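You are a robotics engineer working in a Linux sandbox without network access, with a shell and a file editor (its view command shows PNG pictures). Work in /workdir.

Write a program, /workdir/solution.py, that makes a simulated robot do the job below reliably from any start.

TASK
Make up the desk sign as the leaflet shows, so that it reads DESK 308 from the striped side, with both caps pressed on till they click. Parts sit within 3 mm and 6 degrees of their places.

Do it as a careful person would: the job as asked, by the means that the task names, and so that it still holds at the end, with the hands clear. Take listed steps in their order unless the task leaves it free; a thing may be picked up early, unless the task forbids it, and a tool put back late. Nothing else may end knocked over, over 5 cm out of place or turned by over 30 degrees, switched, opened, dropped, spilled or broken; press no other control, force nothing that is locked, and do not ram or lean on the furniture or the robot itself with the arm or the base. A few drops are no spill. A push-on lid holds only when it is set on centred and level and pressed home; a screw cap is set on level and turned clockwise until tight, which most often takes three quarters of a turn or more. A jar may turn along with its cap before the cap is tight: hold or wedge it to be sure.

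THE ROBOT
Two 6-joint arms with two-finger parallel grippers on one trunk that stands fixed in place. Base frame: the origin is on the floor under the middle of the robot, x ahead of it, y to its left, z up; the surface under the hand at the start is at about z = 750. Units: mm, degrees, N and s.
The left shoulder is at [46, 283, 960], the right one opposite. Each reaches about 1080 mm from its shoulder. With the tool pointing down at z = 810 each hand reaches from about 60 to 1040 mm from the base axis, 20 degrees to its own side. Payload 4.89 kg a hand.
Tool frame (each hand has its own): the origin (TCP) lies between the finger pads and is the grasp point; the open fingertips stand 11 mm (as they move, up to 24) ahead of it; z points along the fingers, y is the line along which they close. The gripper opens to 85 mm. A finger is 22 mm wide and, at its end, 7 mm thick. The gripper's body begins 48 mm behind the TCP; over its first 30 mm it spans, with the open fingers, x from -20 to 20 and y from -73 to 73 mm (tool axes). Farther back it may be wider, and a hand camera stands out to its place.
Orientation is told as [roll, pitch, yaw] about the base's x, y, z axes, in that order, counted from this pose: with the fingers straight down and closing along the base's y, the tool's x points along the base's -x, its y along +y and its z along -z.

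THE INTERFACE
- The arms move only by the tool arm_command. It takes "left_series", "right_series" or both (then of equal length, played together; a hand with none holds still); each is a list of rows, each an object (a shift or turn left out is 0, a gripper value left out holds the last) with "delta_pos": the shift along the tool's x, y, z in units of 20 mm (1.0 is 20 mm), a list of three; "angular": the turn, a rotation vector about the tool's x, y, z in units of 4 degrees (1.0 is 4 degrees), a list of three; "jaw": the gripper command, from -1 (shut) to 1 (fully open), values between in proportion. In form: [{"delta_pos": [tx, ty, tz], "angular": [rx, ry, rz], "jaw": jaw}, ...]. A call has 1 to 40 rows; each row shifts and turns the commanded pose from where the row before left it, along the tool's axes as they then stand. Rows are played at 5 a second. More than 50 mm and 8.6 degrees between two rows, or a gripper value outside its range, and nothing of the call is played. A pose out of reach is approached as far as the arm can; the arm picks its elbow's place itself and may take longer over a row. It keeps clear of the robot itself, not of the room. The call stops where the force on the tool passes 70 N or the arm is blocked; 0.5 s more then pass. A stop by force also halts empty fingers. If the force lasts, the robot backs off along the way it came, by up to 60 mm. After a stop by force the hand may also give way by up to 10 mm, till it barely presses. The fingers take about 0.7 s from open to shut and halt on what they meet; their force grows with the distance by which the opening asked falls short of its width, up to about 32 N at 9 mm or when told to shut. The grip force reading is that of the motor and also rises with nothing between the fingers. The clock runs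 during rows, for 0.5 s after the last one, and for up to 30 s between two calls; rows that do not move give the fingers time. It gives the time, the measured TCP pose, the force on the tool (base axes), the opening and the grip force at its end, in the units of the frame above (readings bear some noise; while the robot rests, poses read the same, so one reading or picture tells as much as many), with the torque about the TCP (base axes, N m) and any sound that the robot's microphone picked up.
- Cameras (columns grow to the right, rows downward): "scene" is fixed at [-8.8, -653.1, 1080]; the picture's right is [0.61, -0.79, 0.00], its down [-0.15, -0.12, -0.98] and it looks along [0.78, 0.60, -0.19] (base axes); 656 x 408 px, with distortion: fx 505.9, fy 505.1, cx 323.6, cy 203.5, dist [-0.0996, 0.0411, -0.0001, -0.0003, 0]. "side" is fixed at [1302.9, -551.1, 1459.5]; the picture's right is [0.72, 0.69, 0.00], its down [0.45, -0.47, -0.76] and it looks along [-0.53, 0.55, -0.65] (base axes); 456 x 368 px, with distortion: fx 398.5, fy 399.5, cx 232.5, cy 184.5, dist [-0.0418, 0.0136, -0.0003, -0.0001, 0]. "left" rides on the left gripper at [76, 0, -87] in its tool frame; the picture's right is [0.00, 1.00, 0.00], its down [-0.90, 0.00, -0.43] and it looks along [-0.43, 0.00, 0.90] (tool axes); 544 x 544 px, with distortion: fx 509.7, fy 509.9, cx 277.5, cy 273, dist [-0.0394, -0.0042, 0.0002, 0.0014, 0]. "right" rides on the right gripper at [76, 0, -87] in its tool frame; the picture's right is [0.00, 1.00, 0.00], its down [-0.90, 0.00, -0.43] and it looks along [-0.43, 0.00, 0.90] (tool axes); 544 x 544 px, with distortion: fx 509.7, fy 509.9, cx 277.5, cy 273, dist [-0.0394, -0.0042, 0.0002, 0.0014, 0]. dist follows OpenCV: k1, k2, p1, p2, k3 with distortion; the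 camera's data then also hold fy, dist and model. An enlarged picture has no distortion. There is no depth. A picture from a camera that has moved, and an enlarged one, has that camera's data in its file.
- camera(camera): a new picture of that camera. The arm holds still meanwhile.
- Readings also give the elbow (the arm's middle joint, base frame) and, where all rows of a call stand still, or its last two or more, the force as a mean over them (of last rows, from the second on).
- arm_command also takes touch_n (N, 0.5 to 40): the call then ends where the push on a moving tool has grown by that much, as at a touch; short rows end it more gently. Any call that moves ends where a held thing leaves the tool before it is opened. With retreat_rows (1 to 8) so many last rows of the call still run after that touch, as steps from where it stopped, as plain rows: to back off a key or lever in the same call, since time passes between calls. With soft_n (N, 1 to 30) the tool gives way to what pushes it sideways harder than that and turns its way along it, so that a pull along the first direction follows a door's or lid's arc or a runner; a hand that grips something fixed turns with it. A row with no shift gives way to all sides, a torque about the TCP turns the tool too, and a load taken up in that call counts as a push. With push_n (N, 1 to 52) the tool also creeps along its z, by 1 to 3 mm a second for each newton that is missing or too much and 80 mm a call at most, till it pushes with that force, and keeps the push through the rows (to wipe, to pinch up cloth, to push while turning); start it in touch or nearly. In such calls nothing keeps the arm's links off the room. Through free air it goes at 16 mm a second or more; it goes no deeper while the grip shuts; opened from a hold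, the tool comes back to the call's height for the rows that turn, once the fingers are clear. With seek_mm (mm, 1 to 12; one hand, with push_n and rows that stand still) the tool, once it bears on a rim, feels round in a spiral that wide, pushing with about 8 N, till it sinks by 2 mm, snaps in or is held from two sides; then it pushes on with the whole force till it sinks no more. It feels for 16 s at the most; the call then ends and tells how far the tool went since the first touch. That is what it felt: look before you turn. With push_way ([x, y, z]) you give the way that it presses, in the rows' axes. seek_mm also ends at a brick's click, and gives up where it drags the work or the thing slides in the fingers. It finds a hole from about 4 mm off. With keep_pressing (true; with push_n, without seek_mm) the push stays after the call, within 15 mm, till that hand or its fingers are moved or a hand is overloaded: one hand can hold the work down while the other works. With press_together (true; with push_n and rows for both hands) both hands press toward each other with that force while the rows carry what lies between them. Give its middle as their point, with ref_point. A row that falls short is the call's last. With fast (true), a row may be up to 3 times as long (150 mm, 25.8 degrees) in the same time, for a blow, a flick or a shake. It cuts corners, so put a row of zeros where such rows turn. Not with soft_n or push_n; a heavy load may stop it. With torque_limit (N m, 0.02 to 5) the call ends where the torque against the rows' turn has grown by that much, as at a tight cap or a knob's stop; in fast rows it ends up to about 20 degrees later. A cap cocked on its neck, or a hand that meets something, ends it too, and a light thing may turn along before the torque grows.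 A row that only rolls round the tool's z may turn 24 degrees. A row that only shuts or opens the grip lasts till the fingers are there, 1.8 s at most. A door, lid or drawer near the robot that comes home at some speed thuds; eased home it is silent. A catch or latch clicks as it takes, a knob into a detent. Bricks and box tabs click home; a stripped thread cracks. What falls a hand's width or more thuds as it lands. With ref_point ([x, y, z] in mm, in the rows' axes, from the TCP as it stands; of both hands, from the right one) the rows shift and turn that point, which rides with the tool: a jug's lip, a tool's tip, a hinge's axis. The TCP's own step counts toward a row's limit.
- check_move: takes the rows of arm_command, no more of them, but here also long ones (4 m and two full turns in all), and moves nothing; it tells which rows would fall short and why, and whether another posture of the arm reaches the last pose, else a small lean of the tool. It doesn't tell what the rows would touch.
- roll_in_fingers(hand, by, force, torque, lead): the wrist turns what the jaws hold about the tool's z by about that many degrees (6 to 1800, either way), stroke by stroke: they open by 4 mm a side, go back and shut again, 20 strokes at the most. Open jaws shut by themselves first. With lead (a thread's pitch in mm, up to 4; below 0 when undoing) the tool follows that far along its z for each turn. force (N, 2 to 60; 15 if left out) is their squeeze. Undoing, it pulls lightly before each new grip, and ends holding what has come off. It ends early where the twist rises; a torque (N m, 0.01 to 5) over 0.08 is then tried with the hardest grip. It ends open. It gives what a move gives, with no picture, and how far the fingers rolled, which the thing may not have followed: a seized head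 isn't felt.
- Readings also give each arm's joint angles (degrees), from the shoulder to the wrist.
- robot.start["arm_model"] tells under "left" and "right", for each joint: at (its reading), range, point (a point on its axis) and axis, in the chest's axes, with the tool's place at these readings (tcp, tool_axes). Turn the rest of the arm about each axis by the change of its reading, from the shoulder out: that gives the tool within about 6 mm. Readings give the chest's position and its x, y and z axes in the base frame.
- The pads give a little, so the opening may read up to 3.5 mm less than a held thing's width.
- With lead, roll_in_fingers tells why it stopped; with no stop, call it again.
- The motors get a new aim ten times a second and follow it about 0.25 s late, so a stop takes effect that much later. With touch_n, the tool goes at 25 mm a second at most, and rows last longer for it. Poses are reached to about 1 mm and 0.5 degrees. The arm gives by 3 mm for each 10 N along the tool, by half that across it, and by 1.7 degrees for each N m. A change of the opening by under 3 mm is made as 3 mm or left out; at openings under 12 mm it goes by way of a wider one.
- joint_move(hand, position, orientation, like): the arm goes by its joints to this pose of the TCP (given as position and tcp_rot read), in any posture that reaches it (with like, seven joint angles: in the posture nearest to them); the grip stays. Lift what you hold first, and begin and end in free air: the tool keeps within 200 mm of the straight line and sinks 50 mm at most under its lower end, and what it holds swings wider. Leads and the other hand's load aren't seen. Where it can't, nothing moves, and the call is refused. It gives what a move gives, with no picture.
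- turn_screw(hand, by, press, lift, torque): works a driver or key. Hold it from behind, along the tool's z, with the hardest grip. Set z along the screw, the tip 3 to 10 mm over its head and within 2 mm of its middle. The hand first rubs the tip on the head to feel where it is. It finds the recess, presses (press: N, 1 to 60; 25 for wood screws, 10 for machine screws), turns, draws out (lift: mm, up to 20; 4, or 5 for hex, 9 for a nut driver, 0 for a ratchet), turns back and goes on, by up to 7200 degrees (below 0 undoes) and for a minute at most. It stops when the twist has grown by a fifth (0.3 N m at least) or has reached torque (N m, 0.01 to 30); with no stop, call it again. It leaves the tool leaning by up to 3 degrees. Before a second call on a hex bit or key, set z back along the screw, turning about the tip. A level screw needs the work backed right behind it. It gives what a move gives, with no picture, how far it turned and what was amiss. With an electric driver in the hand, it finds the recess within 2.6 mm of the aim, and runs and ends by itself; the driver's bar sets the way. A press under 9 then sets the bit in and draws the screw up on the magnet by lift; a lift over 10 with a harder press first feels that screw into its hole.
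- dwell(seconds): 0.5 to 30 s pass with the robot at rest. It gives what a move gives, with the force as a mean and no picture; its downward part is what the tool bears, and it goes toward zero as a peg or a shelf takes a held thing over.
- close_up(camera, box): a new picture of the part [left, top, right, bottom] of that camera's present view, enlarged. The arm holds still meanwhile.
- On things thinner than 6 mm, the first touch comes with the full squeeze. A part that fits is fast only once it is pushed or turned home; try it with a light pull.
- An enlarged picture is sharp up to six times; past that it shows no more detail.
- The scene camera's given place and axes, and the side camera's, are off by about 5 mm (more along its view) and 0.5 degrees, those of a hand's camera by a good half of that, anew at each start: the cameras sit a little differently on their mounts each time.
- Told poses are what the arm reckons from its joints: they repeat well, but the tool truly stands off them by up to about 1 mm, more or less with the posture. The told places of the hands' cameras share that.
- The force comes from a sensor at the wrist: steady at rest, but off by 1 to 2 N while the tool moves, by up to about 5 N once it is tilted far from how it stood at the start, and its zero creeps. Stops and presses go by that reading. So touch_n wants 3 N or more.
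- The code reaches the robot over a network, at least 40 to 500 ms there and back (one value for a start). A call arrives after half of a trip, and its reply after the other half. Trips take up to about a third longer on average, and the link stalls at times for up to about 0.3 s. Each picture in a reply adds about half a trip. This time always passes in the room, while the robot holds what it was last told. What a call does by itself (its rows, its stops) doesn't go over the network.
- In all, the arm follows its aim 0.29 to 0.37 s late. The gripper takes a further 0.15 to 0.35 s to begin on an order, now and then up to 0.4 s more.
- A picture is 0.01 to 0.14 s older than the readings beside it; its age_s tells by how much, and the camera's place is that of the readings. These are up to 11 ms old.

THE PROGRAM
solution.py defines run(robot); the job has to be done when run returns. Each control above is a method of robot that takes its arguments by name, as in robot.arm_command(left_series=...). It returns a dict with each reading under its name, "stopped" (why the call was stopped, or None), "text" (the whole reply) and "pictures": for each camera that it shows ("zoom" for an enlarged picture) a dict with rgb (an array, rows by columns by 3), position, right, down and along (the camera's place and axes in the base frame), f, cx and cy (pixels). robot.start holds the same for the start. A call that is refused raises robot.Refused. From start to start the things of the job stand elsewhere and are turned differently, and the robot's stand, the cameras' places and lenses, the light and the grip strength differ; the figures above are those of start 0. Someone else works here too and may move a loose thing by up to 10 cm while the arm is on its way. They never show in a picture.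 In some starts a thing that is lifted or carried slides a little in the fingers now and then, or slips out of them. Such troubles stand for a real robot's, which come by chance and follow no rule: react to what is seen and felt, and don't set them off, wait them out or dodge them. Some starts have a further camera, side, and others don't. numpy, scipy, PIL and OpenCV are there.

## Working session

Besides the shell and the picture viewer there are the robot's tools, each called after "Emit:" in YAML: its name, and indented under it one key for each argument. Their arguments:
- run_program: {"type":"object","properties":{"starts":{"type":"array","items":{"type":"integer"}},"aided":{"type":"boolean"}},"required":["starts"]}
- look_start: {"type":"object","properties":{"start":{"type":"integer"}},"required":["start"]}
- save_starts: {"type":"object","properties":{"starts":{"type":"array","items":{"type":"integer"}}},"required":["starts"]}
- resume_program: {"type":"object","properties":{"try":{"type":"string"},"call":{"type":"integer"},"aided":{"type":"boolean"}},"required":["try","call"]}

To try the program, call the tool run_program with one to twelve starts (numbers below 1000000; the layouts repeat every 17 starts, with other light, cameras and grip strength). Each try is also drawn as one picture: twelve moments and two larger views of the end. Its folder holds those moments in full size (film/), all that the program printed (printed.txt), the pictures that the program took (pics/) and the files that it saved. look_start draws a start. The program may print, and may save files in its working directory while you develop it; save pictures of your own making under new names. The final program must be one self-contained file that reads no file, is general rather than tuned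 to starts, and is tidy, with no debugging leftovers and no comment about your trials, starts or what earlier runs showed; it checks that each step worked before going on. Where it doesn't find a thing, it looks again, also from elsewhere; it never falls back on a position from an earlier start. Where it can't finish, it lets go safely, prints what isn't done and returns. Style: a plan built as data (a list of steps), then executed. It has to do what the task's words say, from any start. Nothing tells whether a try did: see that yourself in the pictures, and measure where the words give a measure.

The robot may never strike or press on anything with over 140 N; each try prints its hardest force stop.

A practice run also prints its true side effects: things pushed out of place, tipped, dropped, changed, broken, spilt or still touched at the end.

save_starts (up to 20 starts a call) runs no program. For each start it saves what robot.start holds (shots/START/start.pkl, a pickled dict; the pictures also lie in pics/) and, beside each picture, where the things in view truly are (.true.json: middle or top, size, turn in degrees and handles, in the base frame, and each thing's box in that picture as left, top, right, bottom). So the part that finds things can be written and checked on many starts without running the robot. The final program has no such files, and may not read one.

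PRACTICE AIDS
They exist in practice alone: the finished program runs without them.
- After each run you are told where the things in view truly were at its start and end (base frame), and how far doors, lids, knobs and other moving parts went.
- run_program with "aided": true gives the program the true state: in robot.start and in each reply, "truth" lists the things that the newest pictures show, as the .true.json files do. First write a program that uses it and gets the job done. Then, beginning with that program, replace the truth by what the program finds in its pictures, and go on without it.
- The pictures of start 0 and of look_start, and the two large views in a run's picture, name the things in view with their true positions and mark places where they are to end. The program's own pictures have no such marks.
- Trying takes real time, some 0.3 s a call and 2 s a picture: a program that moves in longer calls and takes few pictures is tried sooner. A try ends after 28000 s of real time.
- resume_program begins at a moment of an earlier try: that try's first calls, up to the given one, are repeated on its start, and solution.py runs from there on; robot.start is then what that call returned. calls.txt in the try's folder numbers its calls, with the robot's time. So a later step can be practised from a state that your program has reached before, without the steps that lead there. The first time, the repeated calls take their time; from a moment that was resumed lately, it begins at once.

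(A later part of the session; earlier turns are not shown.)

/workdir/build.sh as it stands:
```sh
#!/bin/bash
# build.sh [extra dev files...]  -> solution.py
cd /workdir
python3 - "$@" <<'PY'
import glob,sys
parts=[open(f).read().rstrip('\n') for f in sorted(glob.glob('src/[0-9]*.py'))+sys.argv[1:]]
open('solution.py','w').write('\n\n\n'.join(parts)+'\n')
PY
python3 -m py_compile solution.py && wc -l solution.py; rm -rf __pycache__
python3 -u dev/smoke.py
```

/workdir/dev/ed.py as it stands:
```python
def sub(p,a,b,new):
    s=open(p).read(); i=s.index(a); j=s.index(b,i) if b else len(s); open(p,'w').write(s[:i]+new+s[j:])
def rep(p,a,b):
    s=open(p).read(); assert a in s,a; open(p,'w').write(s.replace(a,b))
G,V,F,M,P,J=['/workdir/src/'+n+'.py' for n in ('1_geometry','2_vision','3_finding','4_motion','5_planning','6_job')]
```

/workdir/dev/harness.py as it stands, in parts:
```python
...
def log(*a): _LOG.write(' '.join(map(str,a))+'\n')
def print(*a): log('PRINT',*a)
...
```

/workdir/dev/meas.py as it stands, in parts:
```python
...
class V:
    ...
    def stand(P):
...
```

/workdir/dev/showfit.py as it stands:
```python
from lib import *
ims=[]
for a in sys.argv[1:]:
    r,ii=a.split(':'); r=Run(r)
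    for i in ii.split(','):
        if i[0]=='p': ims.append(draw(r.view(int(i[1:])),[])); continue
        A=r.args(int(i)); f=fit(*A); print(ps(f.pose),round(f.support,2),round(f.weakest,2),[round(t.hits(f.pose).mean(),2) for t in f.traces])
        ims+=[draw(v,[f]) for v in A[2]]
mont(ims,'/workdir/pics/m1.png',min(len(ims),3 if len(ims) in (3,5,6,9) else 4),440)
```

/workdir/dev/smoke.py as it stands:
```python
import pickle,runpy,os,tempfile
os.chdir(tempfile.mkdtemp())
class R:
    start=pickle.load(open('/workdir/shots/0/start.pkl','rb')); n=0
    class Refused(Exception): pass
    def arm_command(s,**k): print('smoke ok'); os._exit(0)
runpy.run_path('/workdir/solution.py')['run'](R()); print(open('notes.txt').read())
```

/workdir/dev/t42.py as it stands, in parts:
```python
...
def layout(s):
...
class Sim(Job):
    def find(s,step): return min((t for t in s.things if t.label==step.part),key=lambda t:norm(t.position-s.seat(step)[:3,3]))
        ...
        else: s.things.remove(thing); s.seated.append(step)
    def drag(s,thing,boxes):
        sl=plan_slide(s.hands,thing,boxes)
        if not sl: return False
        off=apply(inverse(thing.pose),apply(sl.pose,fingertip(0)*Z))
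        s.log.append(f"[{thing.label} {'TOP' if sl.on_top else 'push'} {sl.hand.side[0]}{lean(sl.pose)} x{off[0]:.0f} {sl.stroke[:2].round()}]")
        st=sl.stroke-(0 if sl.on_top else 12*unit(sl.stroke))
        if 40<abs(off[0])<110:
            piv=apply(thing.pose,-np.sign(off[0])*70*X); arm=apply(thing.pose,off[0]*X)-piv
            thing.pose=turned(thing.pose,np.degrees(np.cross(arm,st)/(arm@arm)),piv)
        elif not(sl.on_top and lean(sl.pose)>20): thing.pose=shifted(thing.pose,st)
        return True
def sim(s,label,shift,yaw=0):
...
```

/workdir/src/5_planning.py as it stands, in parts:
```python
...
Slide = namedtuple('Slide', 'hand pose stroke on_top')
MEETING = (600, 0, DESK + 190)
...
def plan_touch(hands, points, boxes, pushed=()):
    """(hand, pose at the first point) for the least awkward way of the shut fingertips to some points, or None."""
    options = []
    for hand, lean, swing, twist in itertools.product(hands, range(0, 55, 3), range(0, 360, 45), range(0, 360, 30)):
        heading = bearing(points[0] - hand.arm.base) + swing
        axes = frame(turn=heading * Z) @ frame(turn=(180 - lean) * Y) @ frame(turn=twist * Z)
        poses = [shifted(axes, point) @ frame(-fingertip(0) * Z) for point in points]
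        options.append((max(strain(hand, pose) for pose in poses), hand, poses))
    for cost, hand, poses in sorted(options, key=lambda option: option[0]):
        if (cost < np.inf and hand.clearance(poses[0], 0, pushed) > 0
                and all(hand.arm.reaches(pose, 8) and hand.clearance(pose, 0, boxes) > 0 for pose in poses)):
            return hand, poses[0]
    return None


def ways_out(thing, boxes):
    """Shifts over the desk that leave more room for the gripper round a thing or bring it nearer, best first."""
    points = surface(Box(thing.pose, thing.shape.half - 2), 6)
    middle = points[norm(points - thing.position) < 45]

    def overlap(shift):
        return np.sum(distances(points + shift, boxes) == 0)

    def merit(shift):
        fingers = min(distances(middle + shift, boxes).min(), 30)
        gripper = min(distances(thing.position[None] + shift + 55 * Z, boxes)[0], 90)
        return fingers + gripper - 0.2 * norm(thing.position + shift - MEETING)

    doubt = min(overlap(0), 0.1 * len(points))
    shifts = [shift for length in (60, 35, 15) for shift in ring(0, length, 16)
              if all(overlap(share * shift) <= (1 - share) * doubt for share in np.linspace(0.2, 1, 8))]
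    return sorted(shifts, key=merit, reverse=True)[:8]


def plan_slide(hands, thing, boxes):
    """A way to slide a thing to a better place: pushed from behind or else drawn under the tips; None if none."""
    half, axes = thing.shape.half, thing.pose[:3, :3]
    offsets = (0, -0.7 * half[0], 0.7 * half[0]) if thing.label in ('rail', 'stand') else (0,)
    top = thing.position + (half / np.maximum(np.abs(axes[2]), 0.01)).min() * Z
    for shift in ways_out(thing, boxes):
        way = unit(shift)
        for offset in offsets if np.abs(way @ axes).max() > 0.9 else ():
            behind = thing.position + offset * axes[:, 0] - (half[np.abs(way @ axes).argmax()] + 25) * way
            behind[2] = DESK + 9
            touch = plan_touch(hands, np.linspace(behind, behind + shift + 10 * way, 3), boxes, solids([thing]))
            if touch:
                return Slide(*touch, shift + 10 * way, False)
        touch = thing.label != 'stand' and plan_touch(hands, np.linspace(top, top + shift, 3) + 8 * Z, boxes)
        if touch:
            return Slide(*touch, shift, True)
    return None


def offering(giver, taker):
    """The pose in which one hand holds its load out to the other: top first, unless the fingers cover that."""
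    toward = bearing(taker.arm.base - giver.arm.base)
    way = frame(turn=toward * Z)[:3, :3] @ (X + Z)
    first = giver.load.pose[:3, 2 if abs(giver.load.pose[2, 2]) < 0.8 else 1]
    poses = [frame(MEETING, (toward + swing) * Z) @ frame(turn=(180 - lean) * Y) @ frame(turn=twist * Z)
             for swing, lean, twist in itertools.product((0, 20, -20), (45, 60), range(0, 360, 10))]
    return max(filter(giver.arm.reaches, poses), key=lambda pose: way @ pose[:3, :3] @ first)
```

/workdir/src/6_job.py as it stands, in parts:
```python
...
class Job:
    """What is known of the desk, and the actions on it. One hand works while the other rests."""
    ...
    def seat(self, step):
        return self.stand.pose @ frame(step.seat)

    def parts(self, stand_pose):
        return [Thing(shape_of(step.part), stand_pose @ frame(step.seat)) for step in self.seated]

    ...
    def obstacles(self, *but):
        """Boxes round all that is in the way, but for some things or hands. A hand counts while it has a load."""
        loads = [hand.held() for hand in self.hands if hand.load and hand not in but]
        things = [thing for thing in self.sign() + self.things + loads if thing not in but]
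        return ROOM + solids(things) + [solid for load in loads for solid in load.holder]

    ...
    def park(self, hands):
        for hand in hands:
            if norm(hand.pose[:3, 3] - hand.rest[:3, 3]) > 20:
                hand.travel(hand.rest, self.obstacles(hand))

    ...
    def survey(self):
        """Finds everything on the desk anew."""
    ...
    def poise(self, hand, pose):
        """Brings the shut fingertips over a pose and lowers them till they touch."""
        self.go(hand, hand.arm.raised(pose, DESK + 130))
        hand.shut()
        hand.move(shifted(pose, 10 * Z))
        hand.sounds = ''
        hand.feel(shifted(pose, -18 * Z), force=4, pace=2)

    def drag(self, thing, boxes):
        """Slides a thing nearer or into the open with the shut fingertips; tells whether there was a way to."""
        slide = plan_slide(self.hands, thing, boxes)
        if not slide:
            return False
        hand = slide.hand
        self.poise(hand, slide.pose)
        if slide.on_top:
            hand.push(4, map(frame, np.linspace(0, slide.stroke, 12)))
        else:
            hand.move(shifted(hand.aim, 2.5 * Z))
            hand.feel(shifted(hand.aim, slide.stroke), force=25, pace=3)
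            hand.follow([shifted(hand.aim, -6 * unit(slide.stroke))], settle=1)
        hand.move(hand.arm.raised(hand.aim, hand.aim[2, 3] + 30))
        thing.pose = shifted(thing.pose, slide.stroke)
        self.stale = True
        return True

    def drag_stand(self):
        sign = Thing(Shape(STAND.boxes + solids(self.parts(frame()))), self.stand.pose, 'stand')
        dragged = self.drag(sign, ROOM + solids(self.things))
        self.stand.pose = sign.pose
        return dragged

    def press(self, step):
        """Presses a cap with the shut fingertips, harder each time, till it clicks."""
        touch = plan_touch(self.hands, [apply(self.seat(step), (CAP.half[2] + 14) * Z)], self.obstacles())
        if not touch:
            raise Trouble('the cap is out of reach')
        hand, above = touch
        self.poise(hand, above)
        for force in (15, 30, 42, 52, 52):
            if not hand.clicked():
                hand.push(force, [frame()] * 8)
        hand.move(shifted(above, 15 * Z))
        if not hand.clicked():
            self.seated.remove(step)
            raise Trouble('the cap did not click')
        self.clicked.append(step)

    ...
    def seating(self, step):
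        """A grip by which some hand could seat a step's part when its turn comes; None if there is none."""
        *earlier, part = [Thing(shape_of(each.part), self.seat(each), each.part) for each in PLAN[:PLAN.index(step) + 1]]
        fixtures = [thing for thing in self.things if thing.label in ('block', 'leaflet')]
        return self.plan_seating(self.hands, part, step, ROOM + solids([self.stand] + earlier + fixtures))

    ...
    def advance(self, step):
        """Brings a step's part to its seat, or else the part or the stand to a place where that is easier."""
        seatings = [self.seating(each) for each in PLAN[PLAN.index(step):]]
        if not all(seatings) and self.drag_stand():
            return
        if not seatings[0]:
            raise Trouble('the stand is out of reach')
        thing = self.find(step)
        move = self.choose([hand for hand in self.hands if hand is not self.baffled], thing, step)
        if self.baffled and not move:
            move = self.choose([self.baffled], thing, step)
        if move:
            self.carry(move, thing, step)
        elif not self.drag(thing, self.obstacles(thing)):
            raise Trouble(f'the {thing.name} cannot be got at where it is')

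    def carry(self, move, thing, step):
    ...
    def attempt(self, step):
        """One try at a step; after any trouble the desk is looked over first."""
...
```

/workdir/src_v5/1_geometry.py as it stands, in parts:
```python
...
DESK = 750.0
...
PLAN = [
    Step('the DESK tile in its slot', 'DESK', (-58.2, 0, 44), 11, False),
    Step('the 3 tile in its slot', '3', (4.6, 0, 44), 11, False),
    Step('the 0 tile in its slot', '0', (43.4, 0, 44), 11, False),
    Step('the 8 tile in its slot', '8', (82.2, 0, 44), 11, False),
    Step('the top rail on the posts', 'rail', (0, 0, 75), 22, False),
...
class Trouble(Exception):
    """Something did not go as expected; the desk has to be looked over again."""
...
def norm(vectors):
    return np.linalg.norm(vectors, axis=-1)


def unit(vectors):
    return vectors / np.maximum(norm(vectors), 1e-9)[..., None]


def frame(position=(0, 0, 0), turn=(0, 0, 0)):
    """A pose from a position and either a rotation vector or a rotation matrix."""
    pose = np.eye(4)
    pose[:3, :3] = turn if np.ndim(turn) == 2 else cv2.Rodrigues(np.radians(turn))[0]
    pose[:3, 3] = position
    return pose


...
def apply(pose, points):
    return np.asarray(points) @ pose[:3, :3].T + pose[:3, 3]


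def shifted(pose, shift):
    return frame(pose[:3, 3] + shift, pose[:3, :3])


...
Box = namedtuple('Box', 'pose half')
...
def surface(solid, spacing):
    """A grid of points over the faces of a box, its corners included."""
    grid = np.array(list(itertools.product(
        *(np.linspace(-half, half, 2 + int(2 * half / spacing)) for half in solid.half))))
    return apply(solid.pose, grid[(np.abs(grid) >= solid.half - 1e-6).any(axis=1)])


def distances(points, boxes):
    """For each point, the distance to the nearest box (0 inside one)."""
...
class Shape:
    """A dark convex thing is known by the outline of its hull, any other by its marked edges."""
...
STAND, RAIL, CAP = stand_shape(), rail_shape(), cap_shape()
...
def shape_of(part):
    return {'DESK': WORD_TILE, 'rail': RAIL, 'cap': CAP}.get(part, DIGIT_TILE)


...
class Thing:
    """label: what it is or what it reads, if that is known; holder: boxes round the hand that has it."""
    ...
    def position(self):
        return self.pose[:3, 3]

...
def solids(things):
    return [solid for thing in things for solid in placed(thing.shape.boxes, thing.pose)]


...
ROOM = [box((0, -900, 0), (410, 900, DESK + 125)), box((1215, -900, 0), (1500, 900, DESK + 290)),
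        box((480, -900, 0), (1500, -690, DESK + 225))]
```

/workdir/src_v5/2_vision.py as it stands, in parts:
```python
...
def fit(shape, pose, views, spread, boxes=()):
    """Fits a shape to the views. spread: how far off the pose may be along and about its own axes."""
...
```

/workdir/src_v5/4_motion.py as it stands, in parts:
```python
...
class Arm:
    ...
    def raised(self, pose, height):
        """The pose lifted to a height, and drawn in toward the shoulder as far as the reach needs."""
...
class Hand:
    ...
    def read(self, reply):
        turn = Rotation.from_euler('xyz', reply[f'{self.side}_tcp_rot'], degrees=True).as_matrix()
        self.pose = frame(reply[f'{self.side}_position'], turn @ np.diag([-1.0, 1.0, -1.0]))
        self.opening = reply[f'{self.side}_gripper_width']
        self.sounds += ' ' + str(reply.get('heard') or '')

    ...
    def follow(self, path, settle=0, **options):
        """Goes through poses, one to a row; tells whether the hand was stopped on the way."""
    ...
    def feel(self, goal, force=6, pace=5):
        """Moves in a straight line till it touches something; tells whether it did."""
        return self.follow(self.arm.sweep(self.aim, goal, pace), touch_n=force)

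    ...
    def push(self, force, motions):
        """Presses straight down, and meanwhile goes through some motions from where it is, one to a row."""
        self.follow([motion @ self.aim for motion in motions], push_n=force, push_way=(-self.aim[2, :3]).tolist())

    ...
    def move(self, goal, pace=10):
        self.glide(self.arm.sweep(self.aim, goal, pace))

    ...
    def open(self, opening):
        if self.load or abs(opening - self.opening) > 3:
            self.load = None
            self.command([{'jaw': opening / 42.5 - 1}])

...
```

```bash
cd /workdir/dev && python3 - <<'E'
from ed import *
sub(P,"def plan_slide(","def offering(",'''def plan_push(hands, thing, boxes):
    """A way to push a long thing over the desk to a better place, at its middle or near an end; None if none."""
    half, axes = thing.shape.half, thing.pose[:3, :3]
    for offset, shift in itertools.product((0, -0.7, 0.7), ways_out(thing, boxes)):
        way = unit(shift)
        square = np.abs(way @ axes) > 0.9
        if square.any():
            behind = apply(thing.pose, offset * half * X) - (half @ square + 25) * way
            behind[2], stroke = DESK + 9, shift + 10 * way
            touch = plan_touch(hands, np.linspace(behind, behind + stroke, 3), boxes, solids([thing]))
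            if touch:
                return Slide(*touch, stroke, False)
    return None


def plan_draw(hands, thing, boxes):
    """A way to draw a light thing to a better place under the fingertips; None if there is none."""
    top = thing.position + (thing.shape.half / np.maximum(np.abs(thing.pose[2, :3]), 0.01)).min() * Z
    for shift in ways_out(thing, boxes):
        touch = plan_touch(hands, np.linspace(top, top + shift, 3) + 8 * Z, boxes)
        if touch:
            return Slide(*touch, shift, True)
    return None


''')
rep(P,"range(0, 55, 3)","range(0, 61, 3)")
sub(J,"    def drag(self, thing, boxes):","    def press(",'''    def drag(self, thing, slide):
        """Slides a thing over the desk with the shut fingertips. Where it gets to is seen in the next survey."""
        hand = slide.hand
        self.poise(hand, slide.pose)
        if slide.on_top:
            hand.push(4, map(frame, np.linspace(0, slide.stroke, 12)))
        else:
            hand.move(shifted(hand.aim, 2.5 * Z))
            hand.feel(shifted(hand.aim, slide.stroke), force=25, pace=3)
            hand.follow([shifted(hand.aim, -6 * unit(slide.stroke))], settle=1)
        hand.move(hand.arm.raised(hand.aim, hand.aim[2, 3] + 30))
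        thing.pose = shifted(thing.pose, slide.stroke)
        self.stale = True

    def fetch_part(self, thing):
        """Brings a part that cannot be gripped where it lies nearer, or into the open."""
        boxes = self.obstacles(thing)
        long = thing.shape is RAIL and thing.position[2] < DESK + 12
        slide = long and plan_push(self.hands, thing, boxes) or plan_draw(self.hands, thing, boxes)
        if not slide:
            raise Trouble(f'the {thing.name} cannot be got at where it is')
        self.drag(thing, slide)

    def fetch_stand(self):
        """Pushes the stand nearer, or into the open; tells whether there was a way to."""
        sign = Thing(Shape(STAND.boxes + solids(self.parts(frame()))), self.stand.pose)
        slide = plan_push(self.hands, sign, ROOM + solids(self.things))
        if slide:
            self.drag(self.stand, slide)
        return bool(slide)

''')
rep(J,"self.drag_stand()","self.fetch_stand()")
rep(J,"""        elif not self.drag(thing, self.obstacles(thing)):
            raise Trouble(f'the {thing.name} cannot be got at where it is')
""","""        else:
            self.fetch_part(thing)
""")
rep('t42.py',"""    def drag(s,thing,boxes):
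        sl=plan_slide(s.hands,thing,boxes)
        if not sl: return False
""","""    def drag(s,thing,sl):
""")
E
python3 - <<'E'
from t42 import *
for a in [(13,'stand',(53,-65,0)),(2,'rail',(73,2,0),2),(2,'rail',(65,26,0)),(2,'rail',(30,83,0)),(2,'rail',(98,0,0)),(16,'rail',(47,-84,0)),(16,'rail',(90,-20,0)),(12,'cap',(82,17,0)),(13,'stand',(98,0,0)),(4,'stand',(98,0,0)),(4,'stand',(70,-30,0))]:
    o=sim(*a); print(o and o[1])
E
cd ..; ./build.sh dev/harness.py
```

```text
13 stand [ 53 -65] ok | [stand push r18 x-25 [-65.  27.]] r0 | r0 | l20 | l0H r10 | r0 | r0 | l5 10s
2 rail [73  2] ok | [rail push r39 x0 [-70.   0.]] r45 5s
2 rail [65 26] ok | [rail push r39 x-1 [-45.   0.]] [rail push l27 x-134 [-27. -65.]] r30 8s
2 rail [30 83] ok | [rail push l30 x-1 [-25.   0.]] [rail push r27 x130 [-27.  65.]] l20 10s
None
16 rail [ 47 -84] ok | [rail push l27 x8 [-42. -17.]] l30 6s
None
12 cap [82 17] FAIL | the cap cannot be got at where it is 15s
None
None
4 stand [ 70 -30] ok | [stand push r36 x-21 [-70.   0.]] r0H l25 | r0H l10 | l5 | l0 | l15 | r10 | r15 9s
2001 solution.py
smoke ok
```

```bash
cd /workdir/dev && python3 - <<'E'
from ed import *
sub(P,"def plan_push(","def plan_draw(",'''def plan_push(hands, thing, boxes):
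    """A way to push a long thing sideways to a better place, at its middle or near an end; None if there is none."""
    half = thing.shape.half
    shifts = [shift for shift in ways_out(thing, boxes) if abs(unit(shift) @ thing.pose[:3, 0]) < 0.42]
    for offset, shift in itertools.product((0, -0.7, 0.7), shifts):
        behind = apply(thing.pose, offset * half * X) - (half[1] + 25) * unit(shift)
        behind[2], stroke = DESK + 9, shift + 10 * unit(shift)
        touch = plan_touch(hands, np.linspace(behind, behind + stroke, 3), boxes, solids([thing]))
        if touch:
            return Slide(*touch, stroke, False)
    return None


''')
E
cat > x_push.py <<'E'
def _work(self):
    self.attempt(PLAN[0])
    for _ in range(2):
        print('pushed', self.fetch_stand())
        self.survey()
    rail = self.find(PLAN[4])
    self.fetch_part(rail)
    self.survey()
    self.park(self.hands)
Job.work = _work
E
python3 - <<'E'
from t42 import *
for a in [(2,'rail',(73,2,0),2),(2,'rail',(65,26,0)),(2,'rail',(30,83,0)),(2,'rail',(85,-30,0)),(2,'rail',(10,95,0)),(16,'rail',(47,-84,0)),(16,'rail',(60,20,0)),(13,'stand',(75,-60,0)),(13,'stand',(70,0,0)),(13,'stand',(50,50,0)),(4,'stand',(50,0,0)),(5,'stand',(72,-38,0))]:
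    o=sim(*a); print(o and o[1])
E
cd ..; ./build.sh dev/x_push.py dev/harness.py
```

```text
2 rail [73  2] ok | [rail push r39 x0 [-70.   0.]] r45 4s
2 rail [65 26] FAIL | [rail push r39 x-1 [-45.   0.]] [rail TOP r24 x-0 [-23. -55.]] [rail TOP r24 x-0 [-23. -55.]] [rail TOP r24 x-0 [-23. -55.]] [rail TOP r24 x-0 [-23. -55.]] [rail TOP r24 x-0 [-23. -55.]] 23s
2 rail [30 83] ok | [rail push l30 x-1 [-25.   0.]] [rail TOP l18 x0 [-42.  42.]] l5 10s
2 rail [ 85 -30] ok | [rail push r39 x-1 [-70.   0.]] r45 4s
2 rail [10 95] ok | l45 1s
16 rail [ 47 -84] ok | [rail push l27 x8 [-42. -17.]] l30 6s
16 rail [60 20] ok | [rail push l27 x91 [-65. -27.]] l15 17s
13 stand [ 75 -60] ok | [stand push r24 x-25 [-65.  27.]] r0 | r5 | l25 | l0H r35 | r10 | r0 | l10 11s
None
None
4 stand [50  0] ok | [stand push l30 x-21 [-70.   0.]] r0H l15 | r0H l5 | l0 | l0 | l5 | r5 | r15 9s
5 stand [ 72 -38] ok | [stand push r12 x24 [-27.  65.]] r0 | r15 | l15 | l20 | l5 | r0 | l30 8s
2011 solution.py
smoke ok
```

Emit:
run_program:
  starts: [106,98]
  aided: true

```text
start 106: the program ran to its end; ended at 406 s after 201 calls; force stops 0; side effects: none; picture: runs/034_start106/film.png
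truly, at the start (base frame, mm): sign stand middle [891.0, 24.0, 795.0], turned 110.0 degrees; word tile middle [932.0, -282.0, 784.0], turned -107.0 degrees; number three tile middle [910.0, -353.0, 784.0], turned -107.0 degrees; number zero tile middle [893.0, 223.0, 784.0], turned -77.0 degrees; number eight tile middle [869.0, 330.0, 784.0], turned -77.0 degrees; top rail middle [688.0, 16.0, 757.0], turned -111.0 degrees; post cap middle [800.0, -341.0, 758.0], turned -28.0 degrees; post cap middle [728.0, -132.0, 758.0], turned 118.0 degrees; number five tile middle [881.0, 276.0, 784.0], turned -77.0 degrees; slotted block middle [881.0, 276.0, 759.0], turned -77.0 degrees
truly, at the end (base frame, mm): sign stand middle [830.0, 15.0, 795.0], turned 110.0 degrees; word tile middle [577.0, 125.0, 778.0], turned -150.0 degrees; number three tile middle [910.0, -353.0, 784.0], turned -107.0 degrees; number zero tile middle [893.0, 223.0, 784.0], turned -77.0 degrees; number eight tile middle [869.0, 330.0, 784.0], turned -77.0 degrees; top rail middle [634.0, 28.0, 757.0], turned -109.0 degrees; post cap middle [800.0, -341.0, 758.0], turned -28.0 degrees; post cap middle [728.0, -132.0, 758.0], turned 118.0 degrees

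start 98: the program ran to its end; ended at 487 s after 211 calls; force stops 0; side effects: none; picture: runs/034_start98/film.png
truly, at the start (base frame, mm): sign stand middle [890.0, -44.0, 795.0], turned 91.0 degrees; word tile middle [874.0, -367.0, 784.0], turned -94.0 degrees; number three tile middle [869.0, -442.0, 784.0], turned -94.0 degrees; number zero tile middle [835.0, 139.0, 784.0], turned -92.0 degrees; number eight tile middle [839.0, 249.0, 784.0], turned -92.0 degrees; top rail middle [683.0, -3.0, 757.0], turned -93.0 degrees; post cap middle [783.0, -117.0, 758.0], turned 51.0 degrees; post cap middle [774.0, 28.0, 758.0], turned -90.0 degrees; number six tile middle [879.0, -292.0, 784.0], turned -94.0 degrees; slotted block middle [874.0, -367.0, 759.0], turned -94.0 degrees; number five tile middle [837.0, 194.0, 784.0], turned -92.0 degrees; slotted block middle [837.0, 194.0, 759.0], turned -92.0 degrees
truly, at the end (base frame, mm): sign stand middle [832.0, -52.0, 795.0], turned 94.0 degrees; word tile middle [836.0, -110.0, 794.0], turned 94.0 degrees; number three tile middle [869.0, -442.0, 784.0], turned -94.0 degrees; number zero tile middle [835.0, 139.0, 784.0], turned -92.0 degrees; number eight tile middle [839.0, 249.0, 784.0], turned -92.0 degrees; top rail middle [625.0, -2.0, 757.0], turned -91.0 degrees; post cap middle [783.0, -117.0, 758.0], turned 51.0 degrees; post cap middle [774.0, 28.0, 758.0], turned -90.0 degrees
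```

```bash
cd /workdir && for s in 106 98; do grep -A16 ">> drag" runs/034_start$s/log.txt | grep -E ">> drag|touch_n|PRINT" | cut -c1-150; grep -E "PRINT|NOTE" runs/034_start$s/log.txt | tr '\n' '|'; echo; done; cd dev; python3 - <<'E'
from t42 import *
th=layout(2); print([(t.label,t.position.round()) for t in th if t.label in('stand','leaflet')])
r=[t for t in th if t.label=='rail'][0]; r.pose=shifted(r.pose,(65-33,26,0)); B=ROOM+solids(t for t in th if t is not r); print(r.position,[s[:2].round() for s in ways_out(r,B)])
E
```

```text
>> drag <STAND  [891.1  24.2 750. ][110.   0.   0.]> 
    #81 t163.5 l n14 {'touch_n': 4}  [945.2, 28.1, 776.4] [0.0, -18.1, -23.8] F [-0.5, 0.2, 0.5] w 0.0 25.0 stopped in row 11 (left hand): the force o
    #83 t169.9 l n24 {'touch_n': 25}  [880.4, 28.9, 783.6] [0.3, -18.9, -23.7] F [11.2, 1.3, 4.9] w 0.0 24.0  
PRINT pushed True
>> drag <STAND  [839.4  17.4 750. ][109.8   0.    0. ]> 
    #121 t248.4 l n14 {'touch_n': 4}  [898.0, 19.6, 774.9] [0.0, -6.0, -25.9] F [-0.6, 0.0, 1.9] w 0.0 22.0 stopped in row 11 (left hand): the force o
    #123 t251.9 l n9 {'touch_n': 25}  [877.4, 20.5, 780.6] [0.3, -6.7, -25.8] F [9.6, 1.6, 4.0] w 0.0 22.0  
PRINT pushed True
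>> drag <RAIL rail [687.3  16.  757. ][68.8 -0.  -0. ]> 
    #166 t335.3 l n15 {'touch_n': 4}  [720.9, 15.2, 774.0] [-0.1, 0.2, -16.5] F [0.2, 0.2, 1.4] w 0.0 21.7 stopped in row 12 (left hand): the force on
    #168 t341.7 l n24 {'touch_n': 25}  [650.8, 16.5, 776.7] [-0.1, 0.1, -16.5] F [-0.3, 0.3, 0.3] w 0.0 21.1  
NOTE set_down|NOTE drag|PRINT pushed True|NOTE drag|PRINT pushed True|NOTE drag|PRINT Not done: the DESK tile in its slot, the 3 tile in its slot, the 0 tile in its slot, the 8 tile in its slot, the top rail on the posts, the left cap pressed on, the right cap pressed on|
>> drag <STAND  [891.  -43.6 749.9][91.6  0.   0. ]> 
    #90 t199.9 r n14 {'touch_n': 4}  [946.3, -46.2, 776.4] [-0.3, -15.1, 23.0] F [0.2, 0.2, 0.9] w 0.0 24.7 stopped in row 11 (right hand): the force 
    #92 t204.9 r n15 {'touch_n': 25}  [905.1, -46.1, 782.6] [-0.3, -15.9, 22.7] F [12.7, 0.1, 5.8] w 0.0 24.9  
PRINT pushed True
>> drag <STAND  [862.5 -43.4 750. ][92.1  0.   0. ]> 
    #130 t297.5 r n15 {'touch_n': 4}  [915.6, -21.9, 775.7] [0.1, -9.0, 24.9] F [-0.1, 0.8, 0.9] w 0.0 25.0 stopped in row 12 (right hand): the force 
    #132 t302.5 r n15 {'touch_n': 25}  [877.2, -39.1, 782.0] [0.0, -9.8, 24.8] F [11.2, 3.7, 3.8] w 0.0 24.9  
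PRINT pushed True
>> drag <RAIL rail [684.5  -2.6 757. ][86.7 -0.   0. ]> 
    #175 t398.1 r n15 {'touch_n': 4}  [717.9, -2.6, 774.1] [0.0, 0.0, 17.5] F [-0.6, 0.1, 0.9] w 0.0 23.8 stopped in row 12 (right hand): the force on
    #177 t404.9 r n24 {'touch_n': 25}  [646.5, -1.9, 776.2] [0.0, 0.0, 17.5] F [-0.3, -0.1, -0.7] w 0.0 23.9  
NOTE drag|PRINT pushed True|NOTE drag|PRINT pushed True|NOTE drag|PRINT Not done: the 3 tile in its slot, the 0 tile in its slot, the 8 tile in its slot, the top rail on the posts, the left cap pressed on, the right cap pressed on|
[('stand', array([780., -68., 750.])), ('leaflet', array([1122.,  246.,  883.]))]
[976. -16. 757.] [array([-23., -55.]), array([-13., -32.]), array([-11., -11.]), array([-6., 14.]), array([-42., -42.]), array([ -6., -14.]), array([-23.,  55.]), array([ 0., 15.])]
```

```bash
cd /workdir/dev; python3 - <<'E'
from t42 import *
th=layout(2); print([(t.label,t.position[:2].round()) for t in th])
r=[t for t in th if t.label=='rail'][0]; r.pose=shifted(r.pose,(65-33,26,0)); B=ROOM+solids(t for t in th if t is not r)
points = surface(Box(r.pose, r.shape.half - 2), 6); middle = points[norm(points - r.position) < 45]
for s in ((0,0,0),(-15,0,0),(-35,0,0),(0,15,0),(-23,-55,0)):
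    s=np.array(s); print(s,distances(middle+s,B).min(),distances(r.position[None]+s+55*Z,B),distances(points+s,B).min())
E
```

```text
[('stand', array([780., -68.])), ('DESK', array([ 910., -317.])), ('block', array([ 910., -317.])), ('3', array([ 929., -389.])), ('0', array([820., 181.])), ('block', array([834., 234.])), ('8', array([849., 287.])), ('rail', array([944., -42.])), ('cap', array([ 783., -315.])), ('cap', array([1097., -205.])), ('5', array([835., 234.])), ('6', array([ 890., -244.])), ('leaflet', array([1122.,  246.]))]
[0 0 0] 69.86521651138487 [96.53] 67.16799344635187
[-15   0   0] 60.71016911810438 [84.31] 60.71016911810438
[-35   0   0] 40.71016919428858 [69.72] 40.71016919428858
[ 0 15  0] 69.86521651138487 [95.35] 67.16799344635187
[-23 -55   0] 61.97571782592904 [103.42] 43.336884046498895
```

```bash
cd /workdir/dev && python3 - <<'E'
from ed import *
rep(P,"    return sorted(shifts, key=merit, reverse=True)[:8]","    return sorted(shifts, key=merit, reverse=True)")
rep(P,"    for shift in ways_out(thing, boxes):\n        touch","    for shift in ways_out(thing, boxes)[:8]:\n        touch")
rep(P,"""    shifts = [shift for shift in ways_out(thing, boxes) if abs(unit(shift) @ thing.pose[:3, 0]) < 0.42]
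""","""    shifts = [shift for shift in ways_out(thing, boxes)
              if abs(unit(shift) @ thing.pose[:3, 0]) < 0.42 and shift @ (MEETING - thing.position) > 0]
""")
rep(P,"A way to push a long thing sideways to a better place, at its middle or near an end; None if there is none.","A way to push a long thing sideways and nearer, at its middle or near an end; None if there is none.")
rep(J,"force=25, pace=3","force=35, pace=3")
rep(J,"Pushes the stand nearer, or into the open; tells","Pushes the stand nearer; tells")
rep(J,"""        *earlier, part = [Thing(shape_of(each.part), self.seat(each), each.part) for each in PLAN[:PLAN.index(step) + 1]]
""","""        steps = PLAN[:PLAN.index(step) + 1]
        *earlier, part = [Thing(shape_of(each.part), self.seat(each), each.part) for each in steps]
""")
E
python3 - <<'E'
from t42 import *
for a in [(2,'rail',(73,2,0),2),(2,'rail',(65,26,0)),(2,'rail',(30,83,0)),(2,'rail',(50,50,0)),(16,'rail',(47,-84,0)),(16,'rail',(60,20,0)),(13,'stand',(75,-60,0))]:
    o=sim(*a); print(o and o[1])
E
cd ..; ./build.sh dev/harness.py
```

```text
2 rail [73  2] ok | [rail push r39 x0 [-70.   0.]] r45 4s
2 rail [65 26] ok | [rail push r39 x-1 [-45.   0.]] [rail push r33 x-14 [-23. -10.]] r50 8s
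2 rail [30 83] ok | [rail push l30 x-1 [-25.   0.]] [rail push l27 x12 [-23.  10.]] l40 10s
2 rail [50 50] ok | [rail push l36 x-1 [-25.   0.]] [rail push r36 x12 [-23.  10.]] [rail push r33 x12 [-23.  10.]] r60H l0 14s
16 rail [ 47 -84] ok | [rail push l27 x8 [-42. -17.]] l30 6s
16 rail [60 20] ok | [rail push l27 x91 [-65. -27.]] l15 23s
13 stand [ 75 -60] ok | [stand push r24 x-25 [-65.  27.]] r0 | r5 | l25 | l0H r35 | r10 | r0 | l10 12s
2001 solution.py
smoke ok
```

Emit:
run_program:
  starts: [115,121]
  aided: true

```text
start 115: the program ran to its end; ended at 597 s after 299 calls; force stops 0; side effects: none; picture: runs/035_start115/film.png
truly, at the start (base frame, mm): sign stand middle [890.0, -44.0, 795.0], turned 91.0 degrees; word tile middle [874.0, -367.0, 784.0], turned -94.0 degrees; number three tile middle [869.0, -442.0, 784.0], turned -94.0 degrees; number zero tile middle [835.0, 139.0, 784.0], turned -92.0 degrees; number eight tile middle [839.0, 249.0, 784.0], turned -92.0 degrees; top rail middle [683.0, -3.0, 757.0], turned -93.0 degrees; post cap middle [783.0, -117.0, 758.0], turned 51.0 degrees; post cap middle [774.0, 28.0, 758.0], turned -90.0 degrees; number five tile middle [837.0, 194.0, 784.0], turned -92.0 degrees; slotted block middle [837.0, 194.0, 759.0], turned -92.0 degrees; number six tile middle [879.0, -292.0, 784.0], turned -94.0 degrees; slotted block middle [874.0, -367.0, 759.0], turned -94.0 degrees
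truly, at the end (base frame, mm): sign stand middle [890.0, -44.0, 795.0], turned 91.0 degrees; word tile middle [891.0, -102.0, 794.0], turned 91.0 degrees; number three tile middle [890.0, -39.0, 794.0], turned 91.0 degrees; number zero tile middle [889.0, 0.0, 794.0], turned 91.0 degrees; number eight tile middle [888.0, 38.0, 794.0], turned 91.0 degrees; top rail middle [890.0, -44.0, 825.0], turned -89.0 degrees; post cap middle [893.0, -154.0, 840.0], turned 52.0 degrees; post cap middle [887.0, 66.0, 840.0], turned -88.0 degrees

start 121: the program ran to its end; ended at 728 s after 297 calls; force stops 0; side effects: none; picture: runs/035_start121/film.png
truly, at the start (base frame, mm): sign stand middle [780.0, -69.0, 795.0], turned 46.0 degrees; word tile middle [910.0, -317.0, 784.0], turned -75.0 degrees; number three tile middle [929.0, -390.0, 784.0], turned -75.0 degrees; number zero tile middle [820.0, 181.0, 784.0], turned -105.0 degrees; number eight tile middle [849.0, 287.0, 784.0], turned -105.0 degrees; top rail middle [944.0, -42.0, 757.0], turned -92.0 degrees; post cap middle [783.0, -315.0, 758.0], turned 81.0 degrees; post cap middle [1097.0, -206.0, 758.0], turned -174.0 degrees; number five tile middle [835.0, 234.0, 784.0], turned -105.0 degrees; slotted block middle [835.0, 234.0, 759.0], turned -105.0 degrees; number six tile middle [890.0, -245.0, 784.0], turned -75.0 degrees; slotted block middle [910.0, -317.0, 759.0], turned -75.0 degrees
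truly, at the end (base frame, mm): sign stand middle [780.0, -69.0, 795.0], turned 46.0 degrees; word tile middle [740.0, -110.0, 794.0], turned 46.0 degrees; number three tile middle [783.0, -65.0, 794.0], turned 46.0 degrees; number zero tile middle [810.0, -37.0, 794.0], turned 46.0 degrees; number eight tile middle [837.0, -10.0, 794.0], turned 46.0 degrees; top rail middle [780.0, -68.0, 825.0], turned -134.0 degrees; post cap middle [704.0, -148.0, 840.0], turned 97.0 degrees; post cap middle [857.0, 10.0, 840.0], turned -158.0 degrees
```

```bash
cd /workdir && cat > dev/x_far.py <<'E'
_real_work = Job.work
def _work(self):
    self.survey()
    rail = [t for t in self.things if t.shape is RAIL][0]
    thing = rail if rail.position[0] > 900 else self.stand
    way = thing.pose[:3, 1] * np.sign(thing.pose[0, 1])
    behind = thing.position - (thing.shape.half[1] + 20) * way
    behind[2] = DESK + 9
    stroke = (80 if thing is rail else 72) * way
    if thing.position[1] > 150: stroke = 50 * way
    touch = plan_touch(self.hands, np.linspace(behind, behind + stroke, 3), self.obstacles(thing), solids([thing]))
    self.drag(thing, Slide(*touch, stroke, False))
    _real_work(self)
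Job.work = _work
E
./build.sh dev/x_far.py dev/harness.py
```

```text
2017 solution.py
smoke ok
```

Emit:
run_program:
  starts: [115,121,118,123]
  aided: true

```text
start 115: the program ran to its end; ended at 813 s after 404 calls; force stops 0; side effects: none; picture: runs/036_start115/film.png
truly, at the start (base frame, mm): sign stand middle [890.0, -44.0, 795.0], turned 91.0 degrees; word tile middle [874.0, -367.0, 784.0], turned -94.0 degrees; number three tile middle [869.0, -442.0, 784.0], turned -94.0 degrees; number zero tile middle [835.0, 139.0, 784.0], turned -92.0 degrees; number eight tile middle [839.0, 249.0, 784.0], turned -92.0 degrees; top rail middle [683.0, -3.0, 757.0], turned -93.0 degrees; post cap middle [783.0, -117.0, 758.0], turned 51.0 degrees; post cap middle [774.0, 28.0, 758.0], turned -90.0 degrees; number five tile middle [837.0, 194.0, 784.0], turned -92.0 degrees; slotted block middle [837.0, 194.0, 759.0], turned -92.0 degrees; number six tile middle [879.0, -292.0, 784.0], turned -94.0 degrees; slotted block middle [874.0, -367.0, 759.0], turned -94.0 degrees
truly, at the end (base frame, mm): sign stand middle [896.0, -43.0, 795.0], turned 92.0 degrees; word tile middle [898.0, -101.0, 794.0], turned 92.0 degrees; number three tile middle [896.0, -38.0, 794.0], turned 92.0 degrees; number zero tile middle [894.0, 1.0, 794.0], turned 92.0 degrees; number eight tile middle [893.0, 39.0, 794.0], turned 92.0 degrees; top rail middle [896.0, -42.0, 825.0], turned -88.0 degrees; post cap middle [899.0, -153.0, 840.0], turned 53.0 degrees; post cap middle [892.0, 67.0, 840.0], turned -88.0 degrees

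start 121: the program ran to its end; ended at 1237 s after 480 calls; force stops 0; side effects: none; picture: runs/036_start121/film.png
truly, at the start (base frame, mm): sign stand middle [780.0, -69.0, 795.0], turned 46.0 degrees; word tile middle [910.0, -317.0, 784.0], turned -75.0 degrees; number three tile middle [929.0, -390.0, 784.0], turned -75.0 degrees; number zero tile middle [820.0, 181.0, 784.0], turned -105.0 degrees; number eight tile middle [849.0, 287.0, 784.0], turned -105.0 degrees; top rail middle [944.0, -42.0, 757.0], turned -92.0 degrees; post cap middle [783.0, -315.0, 758.0], turned 81.0 degrees; post cap middle [1097.0, -206.0, 758.0], turned -174.0 degrees; number five tile middle [835.0, 234.0, 784.0], turned -105.0 degrees; slotted block middle [835.0, 234.0, 759.0], turned -105.0 degrees; number six tile middle [890.0, -245.0, 784.0], turned -75.0 degrees; slotted block middle [910.0, -317.0, 759.0], turned -75.0 degrees
truly, at the end (base frame, mm): sign stand middle [780.0, -69.0, 795.0], turned 46.0 degrees; word tile middle [739.0, -111.0, 794.0], turned 46.0 degrees; number three tile middle [783.0, -65.0, 794.0], turned 46.0 degrees; number zero tile middle [810.0, -37.0, 794.0], turned 46.0 degrees; number eight tile middle [837.0, -10.0, 794.0], turned 46.0 degrees; top rail middle [780.0, -68.0, 825.0], turned -134.0 degrees; post cap middle [704.0, -148.0, 840.0], turned 98.0 degrees; post cap middle [857.0, 10.0, 840.0], turned -157.0 degrees

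start 118: the program ran to its end; ended at 913 s after 406 calls; force stops 0; side effects: none; picture: runs/036_start118/film.png
truly, at the start (base frame, mm): sign stand middle [676.0, 7.0, 795.0], turned 64.0 degrees; word tile middle [793.0, -310.0, 784.0], turned -55.0 degrees; number three tile middle [836.0, -371.0, 784.0], turned -55.0 degrees; number zero tile middle [878.0, 162.0, 784.0], turned -61.0 degrees; number eight tile middle [825.0, 258.0, 784.0], turned -61.0 degrees; top rail middle [955.0, 196.0, 757.0], turned 98.0 degrees; post cap middle [913.0, -224.0, 758.0], turned 89.0 degrees; post cap middle [864.0, -81.0, 758.0], turned 179.0 degrees; number six tile middle [750.0, -248.0, 784.0], turned -55.0 degrees; slotted block middle [793.0, -310.0, 759.0], turned -55.0 degrees; number five tile middle [852.0, 210.0, 784.0], turned -61.0 degrees; slotted block middle [852.0, 210.0, 759.0], turned -61.0 degrees
truly, at the end (base frame, mm): sign stand middle [676.0, 7.0, 795.0], turned 64.0 degrees; word tile middle [651.0, -46.0, 794.0], turned 64.0 degrees; number three tile middle [678.0, 11.0, 794.0], turned 64.0 degrees; number zero tile middle [695.0, 46.0, 794.0], turned 64.0 degrees; number eight tile middle [712.0, 81.0, 794.0], turned 64.0 degrees; top rail middle [676.0, 7.0, 825.0], turned 64.0 degrees; post cap middle [724.0, 106.0, 840.0], turned 125.0 degrees; post cap middle [628.0, -92.0, 840.0], turned -176.0 degrees

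start 123: the program ran to its end; ended at 1098 s after 437 calls; force stops 0; side effects: none; picture: runs/036_start123/film.png
truly, at the start (base frame, mm): sign stand middle [891.0, 24.0, 795.0], turned 110.0 degrees; word tile middle [932.0, -282.0, 784.0], turned -107.0 degrees; number three tile middle [910.0, -353.0, 784.0], turned -107.0 degrees; number zero tile middle [893.0, 223.0, 784.0], turned -77.0 degrees; number eight tile middle [869.0, 330.0, 784.0], turned -77.0 degrees; top rail middle [688.0, 16.0, 757.0], turned -111.0 degrees; post cap middle [800.0, -341.0, 758.0], turned -28.0 degrees; post cap middle [728.0, -132.0, 758.0], turned 118.0 degrees; number five tile middle [881.0, 276.0, 784.0], turned -77.0 degrees; slotted block middle [881.0, 276.0, 759.0], turned -77.0 degrees; slotted block middle [932.0, -282.0, 759.0], turned -107.0 degrees; number six tile middle [954.0, -210.0, 784.0], turned -107.0 degrees; desk sign leaflet middle [1099.0, 288.0, 883.0], turned -92.0 degrees
truly, at the end (base frame, mm): sign stand middle [948.0, 44.0, 795.0], turned 111.0 degrees; word tile middle [969.0, -11.0, 794.0], turned 111.0 degrees; number three tile middle [946.0, 48.0, 794.0], turned 111.0 degrees; number zero tile middle [932.0, 84.0, 794.0], turned 111.0 degrees; number eight tile middle [918.0, 120.0, 794.0], turned 111.0 degrees; top rail middle [948.0, 44.0, 825.0], turned -69.0 degrees; post cap middle [907.0, 146.0, 840.0], turned -7.0 degrees; post cap middle [988.0, -59.0, 840.0], turned 140.0 degrees
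```

```bash
cd /workdir; dev/nt 036 | cut -c1-500 | grep -v '^$'; for s in 115 121 118; do grep -E ">> drag" runs/036_start$s/log.txt | cut -c1-100; done; grep -A14 ">> drag" runs/036_start121/log.txt | grep -E "touch_n': 35" | cut -c1-130; grep -E ">> grasp.*RAIL" runs/036_start1{21,18}/log.txt | cut -c1-200; echo; grep -B9 "NOTE TROUBLE in inspect" runs/032_start120/log.txt | cut -c1-150
```

```text
== 115
139s drag|238s drag|547s set_down|END 812.9s undone 0|
== 118
146s drag|END 913.2s undone 0|
== 121
168s drag|596s drag|792s grasp cap did not come between fingers|END 1236.8s undone 0|
== 123
165s drag|310s set_down|448s set_down|558s insert 0 tile slipped out of fingers|END 1098.2s undone 0|
>> drag <STAND  [889.8 -43.5 750.1][91.5  0.   0. ]> 
>> drag <STAND  [950.  -41.2 750. ][91.8  0.   0. ]> 
>> drag <RAIL rail [943.4 -40.5 756.8][88.  0.  0.]> 
>> drag <RAIL rail [1015.   -44.6  757. ][86.3 -0.   0. ]> 
>> drag <RAIL rail [954.7 195.5 757.4][97.7  0.   0. ]> 
    #63 t165.0 r n27 {'touch_n': 35}  [988.1, -46.8, 778.8] [12.6, -20.5, -8.4] F [0.0, -0.6, 0.7] w 0.0 24.7  
    #230 t592.1 r n24 {'touch_n': 35}  [965.4, -50.8, 779.0] [0.3, -39.0, 20.3] F [2.3, -1.4, 1.8] w 0.0 24.9  
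runs/036_start121/log.txt:>> grasp move(right grip [-9.6  0.  20.6][180.  35. 180.] to [779.8 -68.2 825. ][46.1  0.   0. ]) <RAIL rail [952.8 -43.  757. ][87.1 -0.   0. ]> 
runs/036_start118/log.txt:>> grasp move(left grip [ 9.6  0.  20.6][180. -35. 180.] to [676.    6.9 825. ][64.3  0.   0. ]) <RAIL rail [996.4 201.7 757. ][97.8  0.   0. ]> 

    #79 t191.1 r n7   [504.5, -237.0, 861.8] [0.0, -0.2, -67.5] F [0.1, -0.3, -0.3] w 16.8 0.0  
<< insert  cpu 0.4
>> inspect the DESK tile in its slot 
    #80 t195.3 r n16   [400.8, -262.3, 922.1] [0.1, -29.7, -12.7] F [-1.3, -0.8, 1.4] w 16.8 0.1  
    #81 t197.5 r n1  1.0 [400.9, -262.3, 922.2] [0.1, -29.7, -12.7] F [-1.2, -0.6, 1.2] w 85.2 0.0  
    #82 PIC right f573
    #83 t201.3 r n12   [493.4, -343.4, 964.2] [-0.2, -4.3, 57.5] F [0.1, -0.1, -0.7] w 85.2 0.2  
    #84 PIC right f593
   fit54 STAND [82, 84] [ 526.4 -290.1  750. ][-67.5   0.    0. ] d [-0.4 -0.1  0. ] [0. 0. 0.] sup 0.66 0.35 n 941
NOTE TROUBLE in inspect the stand is not where it was
```

```bash
cd /workdir/dev && cat > t44.py <<'E'
import glob,re,os,numpy as np
S=[];Pp=[]
for d in sorted(glob.glob('/workdir/runs/0[23]*_start*')):
    if not os.path.exists(d+'/log.txt') or d.split('/')[-1][:3]<'026': continue
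    L=open(d+'/log.txt').read().split('\n'); cur=None
    for l in L:
        if l.startswith('>> inspect'): cur=[l[11:26]]
        elif cur and (m:=re.match(r'\s+fit(\d+) (\w+) .* sup (\S+) (\S+) n (\d+)',l)):
            cur.append((float(m[4]),float(m[3]),d[-12:],int(m[1]),m[2],cur[0],int(m[5])))
            if len(cur)==2: S.append(cur[1])
        elif l.startswith('<< inspect True'): Pp.append(cur[-1]); cur=None
        elif l.startswith(('<< inspect','NOTE')): cur=None
print(len(S)); [print(x) for x in sorted(S)[:10]]; print(np.percentile([x[:2] for x in S],[0,1,5,50],axis=0).T)
print(len(Pp)); [print(x) for x in sorted(Pp)[:5]]; [print(x) for x in sorted(Pp,key=lambda x:x[1])[:5]]
E
python3 t44.py; mkdir -p ../keep/032_start120; cp ../runs/032_start120/pics/*zoom* ../keep/032_start120/; python3 showfit.py 032_start120:54
```

```text
552
(0.21, 0.3, '/027_start81', 157, 'STAND', 'the top rail on', 457)
(0.35, 0.66, '032_start120', 54, 'STAND', 'the DESK tile i', 941)
(0.52, 0.51, '036_start118', 205, 'BLOCK', 'the right cap p', 690)
(0.52, 0.52, '032_start118', 224, 'BLOCK', 'the right cap p', 658)
(0.52, 0.53, '036_start118', 193, 'BLOCK', 'the right cap p', 697)
(0.54, 0.59, '036_start118', 169, 'BLOCK', 'the left cap pr', 764)
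(0.54, 0.61, '032_start118', 236, 'BLOCK', 'the right cap p', 782)
(0.56, 0.62, '/027_start80', 251, 'BLOCK', 'the right cap p', 770)
(0.56, 0.68, '/030_start96', 147, 'BLOCK', 'the left cap pr', 995)
(0.57, 0.65, '/026_start62', 556, 'BLOCK', 'the right cap p', 976)
[[0.21   0.54   0.62   0.76  ]
 [0.3    0.5951 0.69   0.82  ]]
423
(0.41, 0.66, '/028_start81', 536, 'RAIL', 'the top rail on', 348)
(0.43, 0.63, '/027_start80', 116, 'DIGIT', 'the 8 tile in i', 76)
(0.45, 0.59, '/026_start75', 160, 'DIGIT', 'the 3 tile in i', 86)
(0.45, 0.73, '/027_start88', 131, 'RAIL', 'the top rail on', 384)
(0.46, 0.63, '/030_start94', 57, 'WORD', 'the DESK tile i', 92)
(0.45, 0.59, '/026_start75', 160, 'DIGIT', 'the 3 tile in i', 86)
(0.43, 0.63, '/027_start80', 116, 'DIGIT', 'the 8 tile in i', 76)
(0.46, 0.63, '/030_start94', 57, 'WORD', 'the DESK tile i', 92)
(0.49, 0.63, '/030_start97', 131, 'DIGIT', 'the 0 tile in i', 86)
(0.48, 0.64, '/027_start85', 190, 'DIGIT', 'the 3 tile in i', 84)
[ 526.4  -290.08  749.95] [-67.49   0.     0.  ] 0.66 0.36 [np.float64(0.64), np.float64(0.69)]
```

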